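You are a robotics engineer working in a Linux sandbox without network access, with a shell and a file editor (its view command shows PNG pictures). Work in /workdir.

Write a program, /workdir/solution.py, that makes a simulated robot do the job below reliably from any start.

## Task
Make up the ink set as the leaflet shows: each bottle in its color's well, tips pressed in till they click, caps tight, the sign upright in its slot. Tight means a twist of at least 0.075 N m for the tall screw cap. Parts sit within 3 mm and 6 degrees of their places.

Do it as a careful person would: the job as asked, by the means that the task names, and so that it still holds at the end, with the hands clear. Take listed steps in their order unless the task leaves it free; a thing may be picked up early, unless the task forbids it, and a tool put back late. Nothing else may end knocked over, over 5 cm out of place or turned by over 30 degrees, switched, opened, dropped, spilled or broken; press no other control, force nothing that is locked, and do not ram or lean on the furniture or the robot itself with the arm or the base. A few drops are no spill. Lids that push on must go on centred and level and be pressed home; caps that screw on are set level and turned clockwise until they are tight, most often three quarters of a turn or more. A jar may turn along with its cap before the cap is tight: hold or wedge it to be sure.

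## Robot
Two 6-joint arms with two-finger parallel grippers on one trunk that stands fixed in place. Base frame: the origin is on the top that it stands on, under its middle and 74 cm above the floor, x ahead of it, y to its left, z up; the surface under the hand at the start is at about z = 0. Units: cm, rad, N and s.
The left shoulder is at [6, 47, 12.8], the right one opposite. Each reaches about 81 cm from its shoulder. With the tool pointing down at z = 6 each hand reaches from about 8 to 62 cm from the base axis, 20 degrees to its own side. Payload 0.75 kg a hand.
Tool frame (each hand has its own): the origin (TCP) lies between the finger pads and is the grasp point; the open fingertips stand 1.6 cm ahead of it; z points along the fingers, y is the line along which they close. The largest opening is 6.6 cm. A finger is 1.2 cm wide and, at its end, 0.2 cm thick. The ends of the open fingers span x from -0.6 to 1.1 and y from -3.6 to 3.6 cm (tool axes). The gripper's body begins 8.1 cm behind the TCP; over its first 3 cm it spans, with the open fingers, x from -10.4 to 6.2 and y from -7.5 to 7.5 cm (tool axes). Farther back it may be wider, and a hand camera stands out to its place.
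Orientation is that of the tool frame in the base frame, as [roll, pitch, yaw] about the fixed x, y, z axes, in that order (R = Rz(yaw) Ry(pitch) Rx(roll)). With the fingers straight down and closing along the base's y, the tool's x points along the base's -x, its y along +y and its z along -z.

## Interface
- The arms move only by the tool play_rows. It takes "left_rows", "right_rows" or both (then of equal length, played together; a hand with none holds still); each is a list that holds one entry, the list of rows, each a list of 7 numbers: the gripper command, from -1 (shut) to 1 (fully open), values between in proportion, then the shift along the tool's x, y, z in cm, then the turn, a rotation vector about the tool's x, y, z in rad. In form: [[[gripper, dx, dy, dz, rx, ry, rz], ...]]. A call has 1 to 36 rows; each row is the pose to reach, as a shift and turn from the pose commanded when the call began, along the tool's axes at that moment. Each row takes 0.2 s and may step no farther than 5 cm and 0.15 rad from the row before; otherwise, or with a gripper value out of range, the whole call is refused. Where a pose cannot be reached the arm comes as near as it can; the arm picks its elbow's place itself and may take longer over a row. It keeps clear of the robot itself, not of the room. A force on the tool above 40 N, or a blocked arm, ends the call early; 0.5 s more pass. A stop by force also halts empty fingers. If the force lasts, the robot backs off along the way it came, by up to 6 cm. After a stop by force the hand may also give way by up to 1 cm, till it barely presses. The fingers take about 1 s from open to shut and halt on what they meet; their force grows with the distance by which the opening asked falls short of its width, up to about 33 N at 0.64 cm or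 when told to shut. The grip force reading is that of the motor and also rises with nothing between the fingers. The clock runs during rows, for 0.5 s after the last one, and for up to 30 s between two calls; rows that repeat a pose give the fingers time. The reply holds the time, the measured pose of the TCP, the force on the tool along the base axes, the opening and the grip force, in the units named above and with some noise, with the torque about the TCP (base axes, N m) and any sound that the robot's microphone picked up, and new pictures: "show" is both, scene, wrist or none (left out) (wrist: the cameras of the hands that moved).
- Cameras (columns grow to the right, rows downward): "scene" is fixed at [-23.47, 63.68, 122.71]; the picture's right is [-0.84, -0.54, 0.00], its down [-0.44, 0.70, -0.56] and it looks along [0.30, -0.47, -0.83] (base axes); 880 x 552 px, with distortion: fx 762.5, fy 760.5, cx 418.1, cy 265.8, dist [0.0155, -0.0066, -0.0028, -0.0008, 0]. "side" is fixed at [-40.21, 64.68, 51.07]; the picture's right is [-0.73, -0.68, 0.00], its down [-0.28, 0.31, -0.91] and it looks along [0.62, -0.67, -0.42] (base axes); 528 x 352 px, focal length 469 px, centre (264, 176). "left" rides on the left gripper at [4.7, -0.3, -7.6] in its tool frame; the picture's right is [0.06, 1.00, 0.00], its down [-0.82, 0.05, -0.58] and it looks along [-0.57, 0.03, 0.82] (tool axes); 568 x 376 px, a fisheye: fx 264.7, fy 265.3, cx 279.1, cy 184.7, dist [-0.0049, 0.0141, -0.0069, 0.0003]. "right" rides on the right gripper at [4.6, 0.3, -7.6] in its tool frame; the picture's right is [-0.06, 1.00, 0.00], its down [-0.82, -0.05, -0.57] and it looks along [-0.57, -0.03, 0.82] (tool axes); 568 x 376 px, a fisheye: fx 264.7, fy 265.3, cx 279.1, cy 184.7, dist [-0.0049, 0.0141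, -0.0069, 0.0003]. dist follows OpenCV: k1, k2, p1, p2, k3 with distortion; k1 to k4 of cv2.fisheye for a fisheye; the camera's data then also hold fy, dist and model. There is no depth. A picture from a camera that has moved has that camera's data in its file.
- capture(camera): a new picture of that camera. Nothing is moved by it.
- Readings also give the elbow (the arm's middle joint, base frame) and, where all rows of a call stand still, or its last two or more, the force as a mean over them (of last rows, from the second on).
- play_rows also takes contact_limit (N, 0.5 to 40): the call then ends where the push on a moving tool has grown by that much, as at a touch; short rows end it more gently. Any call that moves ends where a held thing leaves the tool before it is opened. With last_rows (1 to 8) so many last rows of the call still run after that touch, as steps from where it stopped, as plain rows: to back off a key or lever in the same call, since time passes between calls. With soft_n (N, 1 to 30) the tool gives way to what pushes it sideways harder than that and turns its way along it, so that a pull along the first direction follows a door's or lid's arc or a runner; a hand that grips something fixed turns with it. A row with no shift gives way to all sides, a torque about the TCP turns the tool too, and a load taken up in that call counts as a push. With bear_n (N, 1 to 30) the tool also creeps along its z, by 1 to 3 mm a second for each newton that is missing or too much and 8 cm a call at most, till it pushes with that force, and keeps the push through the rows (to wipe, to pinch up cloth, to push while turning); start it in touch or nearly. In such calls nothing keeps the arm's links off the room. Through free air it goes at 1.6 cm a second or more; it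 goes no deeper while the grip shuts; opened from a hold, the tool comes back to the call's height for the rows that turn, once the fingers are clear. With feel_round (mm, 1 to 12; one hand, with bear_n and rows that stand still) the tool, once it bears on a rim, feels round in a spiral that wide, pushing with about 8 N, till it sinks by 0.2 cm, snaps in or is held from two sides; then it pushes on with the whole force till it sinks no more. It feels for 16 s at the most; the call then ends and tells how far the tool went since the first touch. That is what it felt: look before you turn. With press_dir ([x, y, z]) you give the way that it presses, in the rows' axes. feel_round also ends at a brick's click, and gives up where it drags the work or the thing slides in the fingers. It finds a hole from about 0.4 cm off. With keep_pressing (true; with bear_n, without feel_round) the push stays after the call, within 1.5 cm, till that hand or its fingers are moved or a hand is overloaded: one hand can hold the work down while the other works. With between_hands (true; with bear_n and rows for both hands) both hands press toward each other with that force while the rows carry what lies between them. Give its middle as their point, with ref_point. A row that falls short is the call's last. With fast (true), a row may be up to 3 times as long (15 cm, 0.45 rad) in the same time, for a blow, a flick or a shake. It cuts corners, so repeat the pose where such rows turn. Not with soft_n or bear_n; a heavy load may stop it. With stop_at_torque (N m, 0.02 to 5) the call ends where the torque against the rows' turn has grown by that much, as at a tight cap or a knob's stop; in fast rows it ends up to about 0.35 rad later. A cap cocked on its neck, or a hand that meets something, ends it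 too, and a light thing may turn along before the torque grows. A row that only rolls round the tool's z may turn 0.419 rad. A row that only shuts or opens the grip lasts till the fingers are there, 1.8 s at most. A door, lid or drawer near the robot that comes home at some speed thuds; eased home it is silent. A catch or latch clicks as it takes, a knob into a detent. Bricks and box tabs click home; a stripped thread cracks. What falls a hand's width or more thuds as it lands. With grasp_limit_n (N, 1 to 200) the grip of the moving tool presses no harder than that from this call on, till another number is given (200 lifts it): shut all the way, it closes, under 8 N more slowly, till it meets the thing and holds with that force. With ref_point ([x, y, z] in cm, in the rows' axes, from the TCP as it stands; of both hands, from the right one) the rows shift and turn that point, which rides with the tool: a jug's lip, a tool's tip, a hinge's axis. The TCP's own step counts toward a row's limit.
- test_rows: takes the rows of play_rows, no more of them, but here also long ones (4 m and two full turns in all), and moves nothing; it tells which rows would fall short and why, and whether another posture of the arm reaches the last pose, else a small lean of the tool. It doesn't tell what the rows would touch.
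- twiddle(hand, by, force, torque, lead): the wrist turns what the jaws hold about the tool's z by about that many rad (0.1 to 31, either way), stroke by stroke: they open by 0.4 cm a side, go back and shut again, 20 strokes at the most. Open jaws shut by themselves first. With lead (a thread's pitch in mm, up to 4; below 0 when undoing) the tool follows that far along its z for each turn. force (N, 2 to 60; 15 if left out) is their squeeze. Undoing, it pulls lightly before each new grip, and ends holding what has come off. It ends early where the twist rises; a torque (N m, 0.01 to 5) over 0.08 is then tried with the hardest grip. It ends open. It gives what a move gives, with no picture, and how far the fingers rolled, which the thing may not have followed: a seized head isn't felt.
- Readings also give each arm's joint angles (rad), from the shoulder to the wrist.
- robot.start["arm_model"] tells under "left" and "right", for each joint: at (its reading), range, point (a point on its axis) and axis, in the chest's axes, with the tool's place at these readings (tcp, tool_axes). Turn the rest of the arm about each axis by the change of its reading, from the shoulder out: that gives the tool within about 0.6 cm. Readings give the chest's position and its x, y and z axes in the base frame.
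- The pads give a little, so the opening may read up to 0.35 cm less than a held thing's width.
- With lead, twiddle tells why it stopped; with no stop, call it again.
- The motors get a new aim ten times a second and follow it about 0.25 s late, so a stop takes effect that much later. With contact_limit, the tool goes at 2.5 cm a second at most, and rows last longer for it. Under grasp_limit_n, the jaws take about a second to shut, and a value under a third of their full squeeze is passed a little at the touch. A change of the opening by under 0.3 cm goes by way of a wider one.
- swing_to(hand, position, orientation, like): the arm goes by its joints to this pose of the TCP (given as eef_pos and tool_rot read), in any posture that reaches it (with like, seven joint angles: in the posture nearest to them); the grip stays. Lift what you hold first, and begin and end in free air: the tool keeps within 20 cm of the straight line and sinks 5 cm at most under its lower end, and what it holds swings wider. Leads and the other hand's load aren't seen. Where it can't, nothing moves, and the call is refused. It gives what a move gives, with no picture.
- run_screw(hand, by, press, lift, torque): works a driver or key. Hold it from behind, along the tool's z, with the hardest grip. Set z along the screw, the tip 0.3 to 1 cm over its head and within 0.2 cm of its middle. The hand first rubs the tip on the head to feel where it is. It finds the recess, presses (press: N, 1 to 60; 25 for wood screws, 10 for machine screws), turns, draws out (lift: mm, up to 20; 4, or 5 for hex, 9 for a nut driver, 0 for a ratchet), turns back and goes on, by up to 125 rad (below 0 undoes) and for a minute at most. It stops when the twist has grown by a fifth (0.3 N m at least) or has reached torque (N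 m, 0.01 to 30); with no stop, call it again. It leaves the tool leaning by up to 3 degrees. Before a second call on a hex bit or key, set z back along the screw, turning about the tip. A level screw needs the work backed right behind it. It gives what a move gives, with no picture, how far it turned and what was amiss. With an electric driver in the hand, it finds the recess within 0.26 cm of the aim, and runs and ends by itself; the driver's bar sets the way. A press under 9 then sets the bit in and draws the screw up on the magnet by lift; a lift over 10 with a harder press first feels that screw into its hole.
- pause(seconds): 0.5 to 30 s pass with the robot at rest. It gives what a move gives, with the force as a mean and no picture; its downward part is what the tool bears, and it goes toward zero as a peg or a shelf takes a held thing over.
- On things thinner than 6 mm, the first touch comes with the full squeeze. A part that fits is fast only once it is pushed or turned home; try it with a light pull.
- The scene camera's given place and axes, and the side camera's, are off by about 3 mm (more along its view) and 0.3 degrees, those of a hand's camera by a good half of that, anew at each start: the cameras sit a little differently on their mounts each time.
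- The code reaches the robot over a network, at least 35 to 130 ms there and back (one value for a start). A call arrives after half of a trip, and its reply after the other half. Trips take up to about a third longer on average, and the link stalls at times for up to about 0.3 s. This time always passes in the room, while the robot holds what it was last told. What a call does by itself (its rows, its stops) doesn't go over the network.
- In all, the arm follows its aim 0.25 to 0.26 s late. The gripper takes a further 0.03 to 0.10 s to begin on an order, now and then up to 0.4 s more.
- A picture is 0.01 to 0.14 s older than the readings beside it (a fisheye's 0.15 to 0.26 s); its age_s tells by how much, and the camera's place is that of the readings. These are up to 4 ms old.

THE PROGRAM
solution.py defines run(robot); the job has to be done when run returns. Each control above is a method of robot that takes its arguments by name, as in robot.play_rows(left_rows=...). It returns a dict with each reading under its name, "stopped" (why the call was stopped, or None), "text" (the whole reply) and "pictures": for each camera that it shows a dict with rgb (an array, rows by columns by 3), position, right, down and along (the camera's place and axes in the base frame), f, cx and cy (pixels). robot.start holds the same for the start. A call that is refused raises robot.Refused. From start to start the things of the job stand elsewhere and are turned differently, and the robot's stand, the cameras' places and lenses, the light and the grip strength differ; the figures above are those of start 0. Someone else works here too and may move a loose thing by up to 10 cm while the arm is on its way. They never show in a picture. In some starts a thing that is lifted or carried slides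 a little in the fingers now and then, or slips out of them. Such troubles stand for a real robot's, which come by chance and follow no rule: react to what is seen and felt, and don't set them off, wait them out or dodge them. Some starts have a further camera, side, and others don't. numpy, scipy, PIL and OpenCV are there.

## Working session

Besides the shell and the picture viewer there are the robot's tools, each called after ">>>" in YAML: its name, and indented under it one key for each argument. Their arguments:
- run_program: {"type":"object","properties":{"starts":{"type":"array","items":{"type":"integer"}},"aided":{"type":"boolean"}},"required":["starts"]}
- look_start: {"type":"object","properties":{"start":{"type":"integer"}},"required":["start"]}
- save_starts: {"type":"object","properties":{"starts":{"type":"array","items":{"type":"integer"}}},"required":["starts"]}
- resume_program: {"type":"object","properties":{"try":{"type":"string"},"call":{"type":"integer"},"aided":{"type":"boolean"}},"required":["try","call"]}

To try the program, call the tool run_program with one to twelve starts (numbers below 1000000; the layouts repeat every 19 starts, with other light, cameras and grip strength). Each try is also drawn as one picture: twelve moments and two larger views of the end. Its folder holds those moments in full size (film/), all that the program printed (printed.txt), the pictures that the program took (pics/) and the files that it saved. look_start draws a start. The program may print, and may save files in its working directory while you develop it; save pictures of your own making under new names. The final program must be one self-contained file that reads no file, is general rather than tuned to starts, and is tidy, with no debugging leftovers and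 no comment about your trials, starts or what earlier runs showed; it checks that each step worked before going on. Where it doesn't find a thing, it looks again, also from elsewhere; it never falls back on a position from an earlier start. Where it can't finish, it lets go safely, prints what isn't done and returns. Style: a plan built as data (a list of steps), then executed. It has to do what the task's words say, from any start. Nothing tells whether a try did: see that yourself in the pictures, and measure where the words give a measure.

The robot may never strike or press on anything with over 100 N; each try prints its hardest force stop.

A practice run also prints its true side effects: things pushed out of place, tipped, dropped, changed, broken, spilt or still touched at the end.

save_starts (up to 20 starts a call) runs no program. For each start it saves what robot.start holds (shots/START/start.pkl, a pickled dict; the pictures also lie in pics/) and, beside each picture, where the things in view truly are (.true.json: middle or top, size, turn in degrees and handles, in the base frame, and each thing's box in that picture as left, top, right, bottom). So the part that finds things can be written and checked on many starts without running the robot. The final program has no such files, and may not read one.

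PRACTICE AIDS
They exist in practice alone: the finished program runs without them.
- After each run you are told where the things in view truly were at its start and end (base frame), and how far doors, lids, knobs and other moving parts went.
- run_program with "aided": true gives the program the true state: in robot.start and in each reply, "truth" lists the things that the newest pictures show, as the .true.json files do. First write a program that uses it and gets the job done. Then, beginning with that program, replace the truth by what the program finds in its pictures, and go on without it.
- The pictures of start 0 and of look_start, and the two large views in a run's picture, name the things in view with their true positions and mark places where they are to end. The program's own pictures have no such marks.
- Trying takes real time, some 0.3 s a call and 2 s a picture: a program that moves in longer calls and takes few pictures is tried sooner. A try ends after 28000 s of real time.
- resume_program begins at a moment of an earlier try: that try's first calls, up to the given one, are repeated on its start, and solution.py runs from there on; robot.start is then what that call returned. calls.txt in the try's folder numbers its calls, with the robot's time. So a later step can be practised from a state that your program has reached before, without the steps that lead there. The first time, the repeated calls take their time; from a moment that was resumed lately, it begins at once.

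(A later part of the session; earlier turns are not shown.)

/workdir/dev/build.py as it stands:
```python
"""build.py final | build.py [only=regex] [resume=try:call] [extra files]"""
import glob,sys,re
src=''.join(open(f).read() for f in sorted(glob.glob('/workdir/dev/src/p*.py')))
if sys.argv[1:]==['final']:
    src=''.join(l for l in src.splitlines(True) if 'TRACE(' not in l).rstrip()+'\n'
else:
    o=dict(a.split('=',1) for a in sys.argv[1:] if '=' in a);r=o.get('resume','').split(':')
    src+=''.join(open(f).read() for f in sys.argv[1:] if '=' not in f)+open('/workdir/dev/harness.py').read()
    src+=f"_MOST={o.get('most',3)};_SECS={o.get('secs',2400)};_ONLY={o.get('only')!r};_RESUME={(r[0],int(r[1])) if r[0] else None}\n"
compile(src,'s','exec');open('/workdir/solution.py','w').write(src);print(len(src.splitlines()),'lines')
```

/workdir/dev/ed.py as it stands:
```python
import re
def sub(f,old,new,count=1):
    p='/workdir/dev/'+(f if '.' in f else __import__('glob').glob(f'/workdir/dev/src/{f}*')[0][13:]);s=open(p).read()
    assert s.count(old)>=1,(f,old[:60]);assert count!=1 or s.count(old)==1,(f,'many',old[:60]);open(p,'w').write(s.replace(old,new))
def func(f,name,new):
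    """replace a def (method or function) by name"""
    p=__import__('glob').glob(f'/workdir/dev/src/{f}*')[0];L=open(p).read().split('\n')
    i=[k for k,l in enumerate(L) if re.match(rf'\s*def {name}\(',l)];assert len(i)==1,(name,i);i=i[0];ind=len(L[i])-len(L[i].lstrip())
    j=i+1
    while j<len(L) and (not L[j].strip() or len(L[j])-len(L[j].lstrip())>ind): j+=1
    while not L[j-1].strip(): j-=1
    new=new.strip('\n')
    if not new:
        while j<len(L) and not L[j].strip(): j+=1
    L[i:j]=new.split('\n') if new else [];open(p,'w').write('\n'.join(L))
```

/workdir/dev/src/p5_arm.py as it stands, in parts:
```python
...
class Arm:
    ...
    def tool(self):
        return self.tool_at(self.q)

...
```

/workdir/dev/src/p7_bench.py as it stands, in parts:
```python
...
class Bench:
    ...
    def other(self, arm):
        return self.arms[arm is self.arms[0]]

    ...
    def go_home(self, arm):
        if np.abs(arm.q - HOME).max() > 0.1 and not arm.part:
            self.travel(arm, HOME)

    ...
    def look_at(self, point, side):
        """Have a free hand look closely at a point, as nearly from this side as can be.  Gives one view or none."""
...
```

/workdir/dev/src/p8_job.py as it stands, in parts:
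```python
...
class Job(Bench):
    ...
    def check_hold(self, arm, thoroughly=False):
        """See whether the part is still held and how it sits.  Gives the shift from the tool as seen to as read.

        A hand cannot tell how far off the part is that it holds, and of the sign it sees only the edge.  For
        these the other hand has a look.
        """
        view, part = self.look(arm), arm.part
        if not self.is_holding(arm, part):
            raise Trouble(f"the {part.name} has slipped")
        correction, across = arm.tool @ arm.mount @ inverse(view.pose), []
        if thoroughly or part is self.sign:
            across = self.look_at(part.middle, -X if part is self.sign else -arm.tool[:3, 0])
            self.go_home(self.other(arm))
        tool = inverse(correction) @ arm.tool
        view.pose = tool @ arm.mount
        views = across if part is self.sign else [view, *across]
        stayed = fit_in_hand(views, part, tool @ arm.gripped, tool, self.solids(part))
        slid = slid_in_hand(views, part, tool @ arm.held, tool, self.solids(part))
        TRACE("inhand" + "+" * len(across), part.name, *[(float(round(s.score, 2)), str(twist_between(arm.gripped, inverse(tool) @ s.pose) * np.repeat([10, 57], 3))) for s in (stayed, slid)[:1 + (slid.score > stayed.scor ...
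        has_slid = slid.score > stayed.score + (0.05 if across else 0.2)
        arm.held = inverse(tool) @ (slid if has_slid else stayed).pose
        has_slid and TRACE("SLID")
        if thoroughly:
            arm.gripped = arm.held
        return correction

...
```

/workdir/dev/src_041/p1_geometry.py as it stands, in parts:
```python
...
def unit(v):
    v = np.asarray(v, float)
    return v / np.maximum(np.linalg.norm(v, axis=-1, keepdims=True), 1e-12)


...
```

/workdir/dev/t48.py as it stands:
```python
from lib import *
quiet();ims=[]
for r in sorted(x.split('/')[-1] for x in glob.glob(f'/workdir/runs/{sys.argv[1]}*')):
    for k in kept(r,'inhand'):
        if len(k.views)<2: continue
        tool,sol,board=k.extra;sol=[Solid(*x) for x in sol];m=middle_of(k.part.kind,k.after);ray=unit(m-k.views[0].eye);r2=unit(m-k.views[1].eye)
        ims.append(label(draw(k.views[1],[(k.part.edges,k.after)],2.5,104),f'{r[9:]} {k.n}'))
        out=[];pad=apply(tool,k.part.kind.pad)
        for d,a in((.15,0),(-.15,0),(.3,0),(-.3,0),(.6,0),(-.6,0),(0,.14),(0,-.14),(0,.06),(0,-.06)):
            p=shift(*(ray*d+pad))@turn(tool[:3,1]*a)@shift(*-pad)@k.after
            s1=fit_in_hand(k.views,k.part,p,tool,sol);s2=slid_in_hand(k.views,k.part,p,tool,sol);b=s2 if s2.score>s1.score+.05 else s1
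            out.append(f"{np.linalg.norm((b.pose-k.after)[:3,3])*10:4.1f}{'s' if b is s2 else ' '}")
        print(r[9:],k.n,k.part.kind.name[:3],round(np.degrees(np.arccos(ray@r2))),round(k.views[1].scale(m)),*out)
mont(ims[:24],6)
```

View /workdir/view/a.jpg

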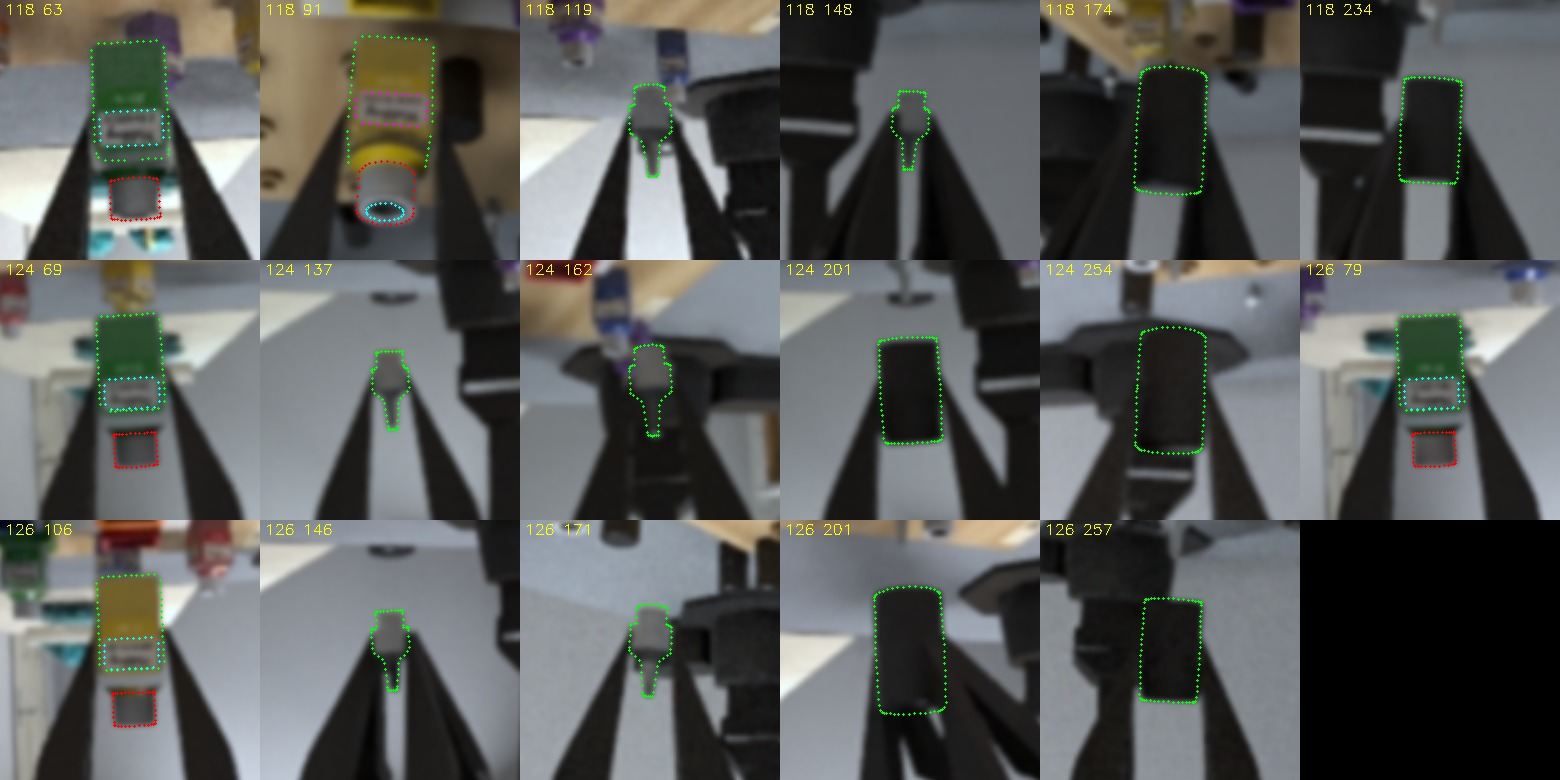

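```bash
cd /workdir/dev; grep -h "^real" ../runs/041_*/printed.txt | tr '\n' ';'; cat > e29.py <<'E'
from ed import *
sub('p8','''            across = self.look_at(part.middle, -X if part is self.sign else -arm.tool[:3, 0])
            self.go_home(self.other(arm))
''','''            other, (front, flank) = self.other(arm), arm.tool[:3, :2].T
            aslant = unit(1.2 * flank * np.sign(flank @ (other.place - part.middle)) - front + 0.2 * Z)
            across = self.look_at(part.middle, -X if part is self.sign else aslant)
            self.go_home(other)
''')
E
python e29.py; python build.py most=8 secs=3200 'only=green|purple'; ls -l --time-style=full-iso ../runs/041_*/printed.txt | awk '{print $7}' | cut -c1-5 | sort | tr '\n' ' '
```

```text
real 2286 cpu 136 calls 805;real 2097 cpu 126 calls 761;real 2263 cpu 152 calls 812;real 2200 cpu 125 calls 824;real 2370 cpu 124 calls 1010;real 2323 cpu 136 calls 841;real 2194 cpu 123 calls 794;real 2154 cpu 111 calls 757;real 1355 cpu 105 calls 581;real 1415 cpu 152 calls 534;real 3203 cpu 320 calls 1150;real 2286 cpu 153 calls 865;1987 lines
12:50 12:52 13:03 13:03 13:04 13:05 13:05 13:05 13:06 13:06 13:07 13:21 
```

>>> run_program:
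  starts: [125,116,110,114]
  aided: true

```text
start 125: the program ran to its end; ended at 647 s after 295 calls; force stops 0; side effects: none; picture: runs/043_start125/film.png
truly, at the start (base frame, cm): square red bottle middle [2.1, 21.5, 1.4], turned -108.0 degrees; square orange bottle middle [21.1, 36.4, 4.3], turned -81.0 degrees; square yellow bottle middle [12.2, 30.4, 4.3], turned 164.0 degrees; square green bottle middle [40.2, 39.8, 3.1], turned -64.0 degrees; square blue bottle middle [39.1, 18.6, 4.3], turned 144.0 degrees; square purple bottle middle [41.5, 31.6, 4.3], turned 94.0 degrees; rainbow sign middle [38.7, 5.0, 7.5], turned -90.0 degrees; dropper tip middle [7.2, -29.1, 1.6], turned 152.0 degrees; tall screw cap middle [35.3, -16.7, 3.3], turned 57.0 degrees; dropper tip middle [14.9, 12.6, 2.8], turned 1.0 degrees; tall screw cap middle [27.2, -32.5, 2.1], turned 149.0 degrees; dropper tip middle [39.9, -17.7, 2.8], turned 55.0 degrees; tall screw cap middle [6.4, -24.7, 2.1], turned -57.0 degrees; dropper tip middle [34.0, -29.3, 1.6], turned 144.0 degrees; tall screw cap middle [10.5, -18.0, 3.3], turned -118.0 degrees; dropper tip middle [40.4, -10.0, 2.8], turned -135.0 degrees
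truly, at the end (base frame, cm): square red bottle middle [2.1, 21.5, 1.4], turned -108.0 degrees; square orange bottle middle [21.1, 36.4, 4.3], turned -81.0 degrees; square yellow bottle middle [12.2, 30.4, 4.3], turned 164.0 degrees; square green bottle middle [27.8, 12.0, 6.3], turned 180.0 degrees; square blue bottle middle [39.1, 18.6, 4.3], turned 144.0 degrees; square purple bottle middle [27.8, -2.0, 6.3], turned -2.0 degrees; rainbow sign middle [38.5, 5.0, 7.4], turned -90.0 degrees; dropper tip middle [7.2, -29.1, 1.6], turned 152.0 degrees; tall screw cap middle [27.8, 12.0, 10.3], turned 123.0 degrees; dropper tip middle [27.8, 12.0, 10.3], turned -68.0 degrees; tall screw cap middle [27.2, -32.5, 2.1], turned 149.0 degrees; dropper tip middle [39.9, -17.7, 2.8], turned 55.0 degrees; tall screw cap middle [6.4, -24.7, 2.1], turned -57.0 degrees; dropper tip middle [34.0, -29.3, 1.6], turned 144.0 degrees; tall screw cap middle [27.8, -2.0, 10.3], turned -97.0 degrees; dropper tip middle [27.8, -2.0, 10.3], turned -137.0 degrees
real 712 cpu 147 calls 295

start 116: the program ran to its end; ended at 597 s after 281 calls; force stops 0; side effects: none; picture: runs/043_start116/film.png
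truly, at the start (base frame, cm): square red bottle middle [30.8, 22.0, 4.3], turned 106.0 degrees; square orange bottle middle [5.9, 26.2, 3.1], turned -32.0 degrees; square yellow bottle middle [19.4, 39.2, 3.1], turned 119.0 degrees; square green bottle middle [12.9, 31.6, 4.3], turned -64.0 degrees; square blue bottle middle [27.4, 36.1, 4.3], turned 90.0 degrees; square purple bottle middle [31.4, 40.7, 3.1], turned -156.0 degrees; rainbow sign middle [38.7, 5.0, 7.5], turned -90.0 degrees; dropper tip middle [36.4, -7.5, 2.8], turned 88.0 degrees; tall screw cap middle [19.5, -29.8, 1.2], turned -2.0 degrees; dropper tip middle [35.6, -28.2, 1.6], turned -105.0 degrees; tall screw cap middle [45.5, -19.7, 1.2], turned 80.0 degrees; dropper tip middle [4.0, -25.7, 0.8], turned 91.0 degrees; tall screw cap middle [35.1, -14.8, 3.3], turned -41.0 degrees; dropper tip middle [10.2, 5.6, 2.8], turned -17.0 degrees; tall screw cap middle [5.3, -18.8, 2.1], turned -75.0 degrees; dropper tip middle [13.1, -5.2, 2.8], turned -145.0 degrees
truly, at the end (base frame, cm): square red bottle middle [30.8, 22.0, 4.3], turned 106.0 degrees; square orange bottle middle [5.9, 26.2, 3.1], turned -32.0 degrees; square yellow bottle middle [19.4, 39.2, 3.1], turned 119.0 degrees; square green bottle middle [27.8, 12.0, 6.3], turned -92.0 degrees; square blue bottle middle [27.4, 36.1, 4.3], turned 90.0 degrees; square purple bottle middle [27.8, -2.0, 6.3], turned 88.0 degrees; rainbow sign middle [38.5, 5.0, 7.4], turned -90.0 degrees; dropper tip middle [36.4, -7.5, 2.8], turned 88.0 degrees; tall screw cap middle [19.5, -29.8, 1.2], turned -2.0 degrees; dropper tip middle [35.6, -28.2, 1.6], turned -105.0 degrees; tall screw cap middle [45.5, -19.7, 1.2], turned 80.0 degrees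; dropper tip middle [4.0, -25.7, 0.8], turned 91.0 degrees; tall screw cap middle [27.8, 12.0, 10.3], turned -65.0 degrees; dropper tip middle [27.8, 12.0, 10.3], turned 48.0 degrees; tall screw cap middle [5.3, -18.8, 2.1], turned -75.0 degrees; dropper tip middle [27.8, -2.0, 10.3], turned 170.0 degrees
real 639 cpu 113 calls 281

start 110: the program ran to its end; ended at 488 s after 256 calls; force stops 0; side effects: none; picture: runs/043_start110/film.png
truly, at the start (base frame, cm): square red bottle middle [43.6, 35.6, 3.1], turned 146.0 degrees; square orange bottle middle [34.2, 23.9, 4.3], turned -164.0 degrees; square yellow bottle middle [51.6, 30.1, 4.3], turned -139.0 degrees; square green bottle middle [48.2, 17.1, 4.3], turned 91.0 degrees; square blue bottle middle [48.5, 9.5, 4.3], turned 115.0 degrees; square purple bottle middle [19.8, 14.5, 4.3], turned -146.0 degrees; rainbow sign middle [48.7, 0.0, 7.5], turned -90.0 degrees; dropper tip middle [31.2, -28.6, 2.8], turned -114.0 degrees; tall screw cap middle [49.4, -19.1, 3.3], turned -155.0 degrees; dropper tip middle [44.8, -36.0, 1.6], turned 176.0 degrees; tall screw cap middle [34.2, -15.8, 3.3], turned 61.0 degrees; dropper tip middle [24.1, 1.2, 2.8], turned -143.0 degrees; tall screw cap middle [13.7, -25.3, 2.1], turned -129.0 degrees; dropper tip middle [36.0, -36.6, 1.6], turned 57.0 degrees; tall screw cap middle [18.7, -36.0, 2.1], turned 142.0 degrees; dropper tip middle [24.0, 9.4, 2.8], turned 164.0 degrees
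truly, at the end (base frame, cm): square red bottle middle [43.6, 35.6, 3.1], turned 146.0 degrees; square orange bottle middle [34.2, 23.9, 4.3], turned -164.0 degrees; square yellow bottle middle [51.6, 30.1, 4.3], turned -139.0 degrees; square green bottle middle [37.8, 7.0, 6.3], turned -1.0 degrees; square blue bottle middle [48.5, 9.5, 4.3], turned 115.0 degrees; square purple bottle middle [37.8, -7.0, 6.3], turned -91.0 degrees; rainbow sign middle [48.5, 0.0, 7.4], turned -90.0 degrees; dropper tip middle [31.2, -28.6, 2.8], turned -114.0 degrees; tall screw cap middle [49.4, -19.1, 3.3], turned -155.0 degrees; dropper tip middle [44.8, -36.0, 1.6], turned 176.0 degrees; tall screw cap middle [37.8, 7.0, 10.3], turned 127.0 degrees; dropper tip middle [37.8, -6.9, 10.3], turned -99.0 degrees; tall screw cap middle [13.7, -25.3, 2.1], turned -129.0 degrees; dropper tip middle [36.0, -36.6, 1.6], turned 57.0 degrees; tall screw cap middle [18.7, -36.0, 2.1], turned 142.0 degrees; tall screw cap middle [24.8, -37.8, 2.1], turned -108.0 degrees
real 594 cpu 101 calls 256

start 114: the program ran to its end; ended at 597 s after 291 calls; force stops 0; side effects: none; picture: runs/043_start114/film.png
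truly, at the start (base frame, cm): square red bottle middle [6.7, 27.1, 1.4], turned -142.0 degrees; square orange bottle middle [32.2, 17.0, 4.3], turned 25.0 degrees; square yellow bottle middle [14.8, 12.3, 4.3], turned 62.0 degrees; square green bottle middle [41.6, 13.0, 4.3], turned -118.0 degrees; square blue bottle middle [32.1, 34.8, 3.1], turned 109.0 degrees; square purple bottle middle [18.7, 5.6, 4.3], turned -162.0 degrees; rainbow sign middle [43.7, 0.0, 7.5], turned -90.0 degrees; dropper tip middle [52.4, -30.7, 0.7], turned -84.0 degrees; tall screw cap middle [27.8, -35.3, 1.2], turned 179.0 degrees; dropper tip middle [38.4, -26.9, 2.8], turned 88.0 degrees; tall screw cap middle [15.2, 0.4, 3.3], turned 111.0 degrees; dropper tip middle [16.3, -13.9, 2.8], turned -81.0 degrees; tall screw cap middle [17.8, -35.1, 1.2], turned 11.0 degrees; dropper tip middle [13.7, 7.8, 2.8], turned 30.0 degrees; tall screw cap middle [43.8, -14.2, 3.3], turned -12.0 degrees; dropper tip middle [41.9, -34.3, 1.6], turned -55.0 degrees
truly, at the end (base frame, cm): square red bottle middle [6.7, 27.1, 1.4], turned -142.0 degrees; square orange bottle middle [32.2, 17.0, 4.3], turned 25.0 degrees; square yellow bottle middle [14.8, 12.3, 4.3], turned 62.0 degrees; square green bottle middle [32.8, 7.0, 6.3], turned 179.0 degrees; square blue bottle middle [32.1, 34.8, 3.1], turned 109.0 degrees; square purple bottle middle [32.8, -7.0, 6.3], turned -92.0 degrees; rainbow sign middle [43.5, 0.0, 7.4], turned -90.0 degrees; dropper tip middle [52.4, -30.7, 0.7], turned -84.0 degrees; tall screw cap middle [27.8, -35.3, 1.2], turned 179.0 degrees; dropper tip middle [38.4, -26.9, 2.8], turned 88.0 degrees; tall screw cap middle [32.8, 7.0, 10.3], turned 132.0 degrees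; dropper tip middle [16.3, -13.9, 2.8], turned -81.0 degrees; tall screw cap middle [17.8, -35.1, 1.2], turned 11.0 degrees; dropper tip middle [32.8, 7.0, 10.3], turned 72.0 degrees; tall screw cap middle [32.8, -7.0, 10.3], turned 8.0 degrees; dropper tip middle [41.9, -34.3, 1.6], turned -55.0 degrees
real 686 cpu 122 calls 291
```

```bash
cd /workdir/runs; grep -h "inhand+\|LOWERED" 043_*/trace.txt | sed -E "s/ +/ /g; s/\[ /[/g; s/ \]/]/g; s/'//g" | awk '/LOWERED/{ n=split($0,a,"["); split(a[4],b," "); if (b[3]>4) print "   MISS",a[4]; next} {print}' | cut -c1-200; grep "sighting tip\|search tip" 043_start125/trace.txt | sed -E 's/ +/ /g' | cut -c1-110 | tail -8; cd ../dev; python t48.py 043
```

```text
[47 142s] inhand+ green bottle (0.55, [0.2 0.13 -0.65 0.02 -0.02 -0.]) (0.61, [-1.06 0.06 -0.92 0.01 -1.35 0.]) 24 err[0.3 -0.3 -0.6] tilt 0/1 err[0.3 -0.5 0.4] tilt 2/1 
[78 185s] inhand+ purple bottle (0.21, [0.34 0.03 0. 0. -0.01 0.01]) (0.62, [0.12 0.03 3.97 0.01 -1.71 -0.]) 26 err[0. -0.3 3.9] tilt 0/0 err[0. -0.7 0.2] tilt 1/0 
[109 230s] inhand+ tip (0.44, [-0.26 0.05 0.4 0.01 -0.05 0.]) 22 err[-0.9 -0.1 1.] tilt 0/1 err[-0.8 -0.3 0.6] tilt 0/1 
[137 276s] inhand+ tip (0.47, [0.06 -0.12 -0.08 -0.01 -0.02 0.]) 22 err[-0.5 -0.6 0.4] tilt 1/1 err[-0.4 -0.8 0.5] tilt 1/1 
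[163 315s] inhand+ cap (0.72, [0.06 -0.06 0.38 0.01 -0.04 -0.]) 22 err[-0.2 0.2 0.2] tilt 0/1 err[-0.1 0.3 -0.2] tilt 1/1 
[218 418s] inhand+ cap (0.71, [-0.05 -0.02 0.02 0. -0.05 -0.]) 20 err? err? 
[67 236s] inhand+ green bottle (0.57, [-0.2 0.09 0. 0.03 0.05 0.]) 24 err[0. 1.4 0.2] tilt 0/0 err[0.1 1.2 0.2] tilt 1/0 
[103 292s] inhand+ purple bottle (0.56, [-0.4 0.02 0.31 0.03 0.02 0.]) 24 err[-0.1 -1.3 0.5] tilt 0/0 err[-0.1 -0.9 0.2] tilt 0/0 
[134 340s] inhand+ tip (0.57, [-0.37 0.04 0.3 0.01 -0.06 -0.]) 22 err[-0.6 1. 0.4] tilt 0/0 err[-0.4 0.6 0.1] tilt 0/0 
[164 386s] inhand+ tip (0.51, [0.13 -0.08 0.21 -0.01 -0.05 0.]) 21 err? err? 
[192 429s] inhand+ cap (0.71, [0.25 0.01 -0.06 -0. -0.02 -0.]) 19 err[-0.3 -0. -0.2] tilt 0/0 err[-0.4 0.2 -0.1] tilt 0/0 
[248 528s] inhand+ cap (0.72, [-0.11 -0.06 -0.6 0.01 -0.08 -0.]) 19 err[-0.7 0.1 -0.3] tilt 1/1 err[-0.7 0.1 0.3] tilt 1/1 
[68 242s] inhand+ green bottle (0.59, [-0.08 -0. 1.14 -0.01 0.03 -0.01]) 22 err[0.1 -0.2 1.5] tilt 0/1 err[0.1 -0.3 0.4] tilt 0/1 
[98 294s] inhand+ purple bottle (0.55, [-0.22 -0.08 0.38 -0.02 0.11 0.]) 27 err[0.3 0.6 1.] tilt 0/0 err[0.2 0.3 0.6] tilt 0/0 
[129 339s] inhand+ tip (0.5, [0.46 0.04 -0.21 0. -0.08 -0.]) 21 err[-0.2 0.3 0.] tilt 0/0 err[-0.6 0.7 0.2] tilt 0/0 
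[156 385s] inhand+ tip (0.53, [-0.19 -0.16 -0.76 -0.02 -0.09 -0.]) 21 err[-0.7 -0.3 -1.] tilt 0/0 err[-0.5 -0.2 -0.3] tilt 0/0 
[182 423s] inhand+ cap (0.7, [-0.36 -0.08 0.1 0.01 -0.1 -0.]) 21 err[-0.5 -0.3 -0.4] tilt 0/0 err[-0.3 -0.1 -0.3] tilt 0/0 
[241 526s] inhand+ cap (0.69, [0.24 -0.07 -0.18 0. -0.04 -0.]) 20 err? err? 
[79 310s] inhand+ green bottle (0.53, [-0.59 0. 1.61 -0.01 -0. -0.]) 24 err[0.3 1.2 1.8] tilt 0/1 err[0.3 0.6 0.2] tilt 0/1 
   MISS -0.64 0.78 12.92 0.23 0.17 -0.22]
[117 364s] inhand+ purple bottle (0.53, [-0.34 0.04 1.05 0.01 0.01 -0.]) 23 err[0.4 0.3 1.5] tilt 0/1 err[0.4 -0. 0.4] tilt 0/1 
[146 405s] inhand+ tip (0.63, [0.03 -0.06 0.16 -0. -0.05 0.]) 21 err[0.9 -0.5 -0.4] tilt 0/0 err[0.8 -0.5 -0.6] tilt 0/0 
[173 446s] inhand+ tip (0.54, [-0.57 0.02 0.4 0.01 0.01 -0.]) 23 err[-0.3 -1.2 0.4] tilt 0/2 err[-0.1 -0.6 0.1] tilt 0/2 
[199 481s] inhand+ cap (0.78, [0.39 -0.05 0.25 0. -0.02 -0.]) 21 err[-0.5 0.1 0.3] tilt 0/0 err[-0.5 -0.1 -0.1] tilt 0/0 
[255 579s] inhand+ cap (0.72, [-0.21 -0.03 -0.18 0. -0.04 0.]) 20 err[-0.2 -0.6 0.6] tilt 1/1 err[-0.1 -0.4 0.7] tilt 1/1 
[54 205s] sighting tip [-15.06 24.92 0.74] L False 0.21 30 err?
[54 205s] sighting tip [-15.06 24.91 0.74] L False 0.2 44 err?
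[54 205s] search tip 1 [22. 42. 1.] 0
[59 228s] sighting tip [-12.94 32.69 1.95] L False 0.23 20 err?
[59 228s] sighting tip [-15.06 24.92 0.74] L False 0.21 30 err?
[59 228s] sighting tip [-15.06 24.91 0.74] L False 0.2 44 err?
[59 228s] search tip 1 [-22. -16. 1.] 0
[65 265s] sighting tip [-17.22 -34.13 1.62] U False 0.49 50 err[-0.2 -0.3 0.2] tilt 0/0
110 47 bot 113 10  1.5s  0.4   1.4s  1.3s  1.6s  1.4s  1.4s  1.4s  1.4s  1.5s
110 78 bot 111 11  4.0s  3.9s  4.0s  4.0s  4.0s  4.0s  4.0s  4.0s  4.0s  4.0s
110 109 tip 113 10  1.6   0.5s  1.1s  0.6s  0.7s  1.2s  0.6s  1.2s  1.0s  0.8 
110 137 tip 122 10  1.2   0.4s  2.9   0.2s  0.5s  0.2s  1.3s  1.1s  0.8s  1.0 
110 163 cap 115 11  0.3   0.3   0.7   1.5   0.4s  0.5s  0.8s  0.7s  0.7   0.7 
110 218 cap 106 9  0.2   0.2   0.8   0.7   0.2s  0.2s  1.0s  0.2s  0.1s  0.1s
114 67 bot 105 10  0.4   0.3   0.8   0.8   0.4s  0.4s  0.1s  3.0s  0.1s  3.2 
114 103 bot 107 10  0.3   0.2   0.7   0.7   0.2s  0.2s  0.2s  2.5s  0.1s  3.1 
114 134 tip 113 9  0.8   0.5   0.7s  0.4s  0.5s  0.2s  0.2s  0.4s  0.3s  0.8 
114 164 tip 113 10  0.9   0.8   0.8s  0.4s  0.4s  0.2s  0.5s  0.7s  0.1s  0.9 
114 192 cap 106 9  0.2   0.3   1.4   0.1s  1.6s  1.4s  0.5s  0.5s  0.2s  0.1s
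114 248 cap 111 10  0.2   0.3   1.0   0.9   1.0s  0.4s  1.2s  0.1s  1.1   0.7s
116 68 bot 86 10  0.7   0.1   1.3   2.0s  1.9s  0.5s  1.4s  2.5s  1.0s  3.0 
116 98 bot 114 9  0.3   0.2   0.6   0.7   1.0s  0.5s  1.8s  1.1s  2.5   2.9 
116 129 tip 113 9  1.3   0.6   0.6s  0.2s  0.2s  0.3s  0.1s  0.3s  0.1s  1.2 
116 156 tip 113 10  0.8   1.0   0.5s  0.9s  0.3s  1.8s  0.8s  0.5s  0.4s  0.8 
116 182 cap 110 11  0.7   0.5   1.5   0.3s  0.8s  0.5s  0.9s  1.0s  0.5   1.0 
116 241 cap 106 10  0.3   0.4   1.9   0.3s  1.6s  0.2s  1.6s  0.6s  0.1s  0.1s
125 79 bot 107 10  0.6   0.0   1.0   0.3   2.2s  2.2s  0.4s  2.4s  0.4s  3.0 
125 117 bot 106 9  0.5   0.1   1.1   0.4   1.8s  0.1s  0.2s  1.8s  2.6   2.9 
125 146 tip 113 9  0.4   0.4   0.1s  1.9   0.3s  0.1s  0.1s  0.2s  0.1s  0.5s
125 173 tip 119 10  1.5   1.3   2.2   1.1s  0.8s  0.4s  0.4s  0.5s  0.5s  0.5s
125 199 cap 110 11  0.4   0.4   1.5   0.3s  0.9s  0.2s  1.0s  0.2s  0.7   0.4s
125 255 cap 106 10  0.3   0.4   0.3s  0.1s  0.2s  0.2s  0.4s  0.7s  0.3s  0.1s
```

View /workdir/view/a.jpg

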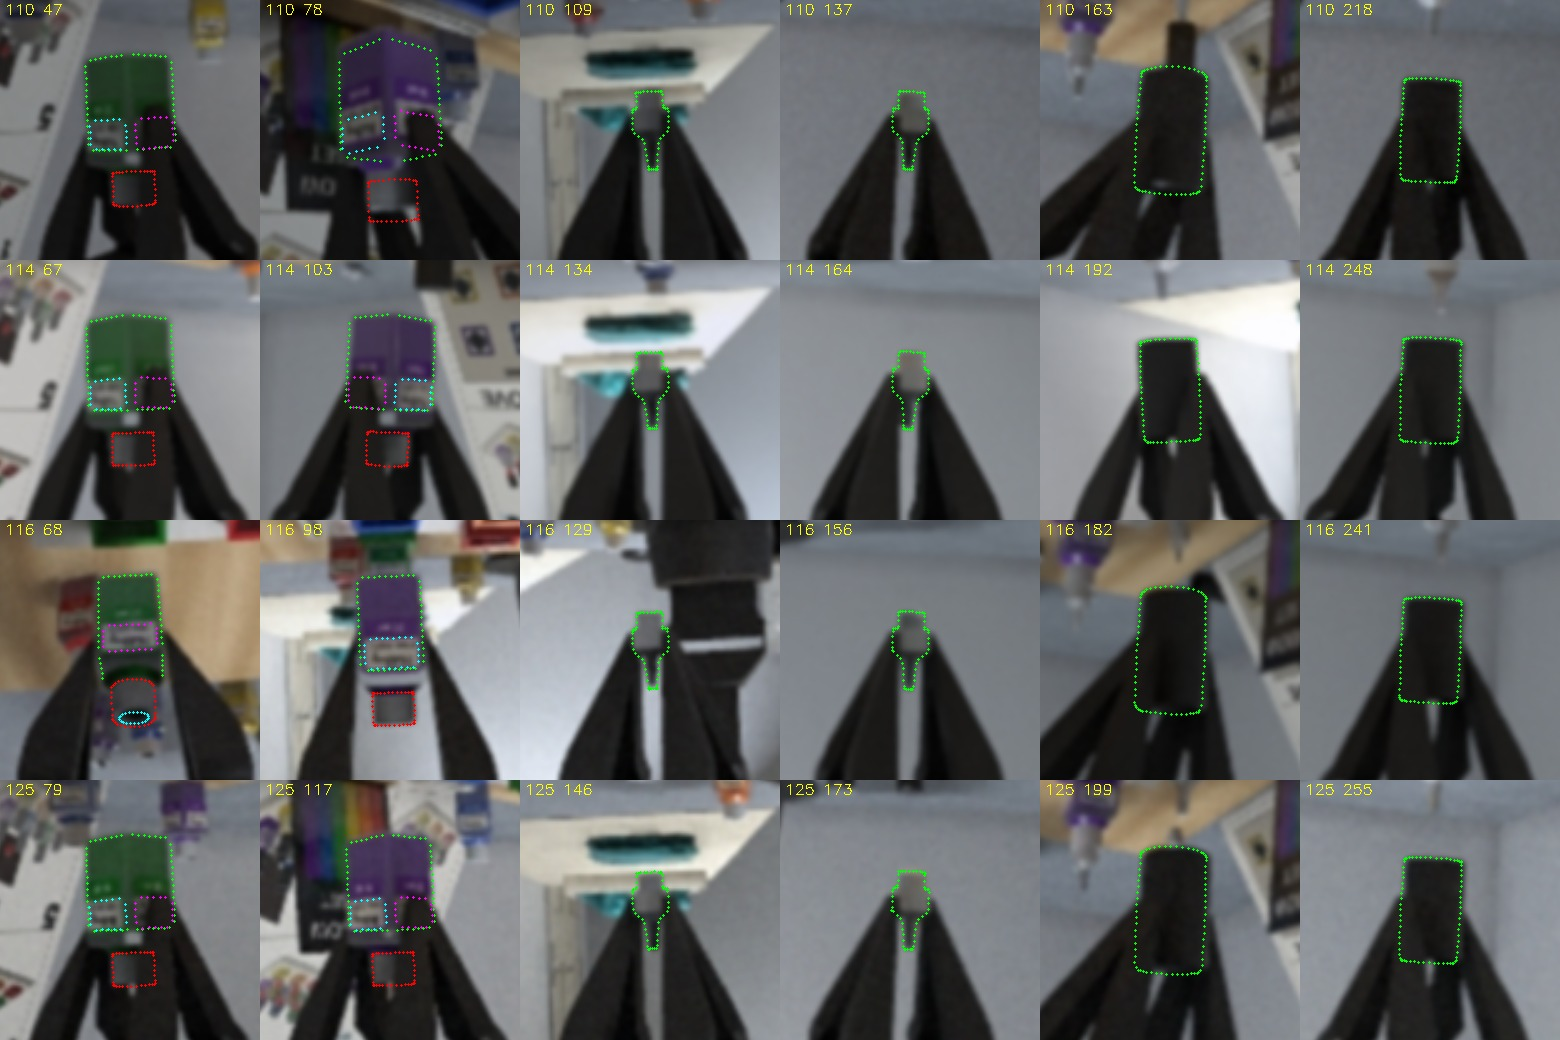

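```bash
cd /workdir/dev; python build.py most=12 secs=4200; cp -r src src_044
```

```text
1987 lines
```

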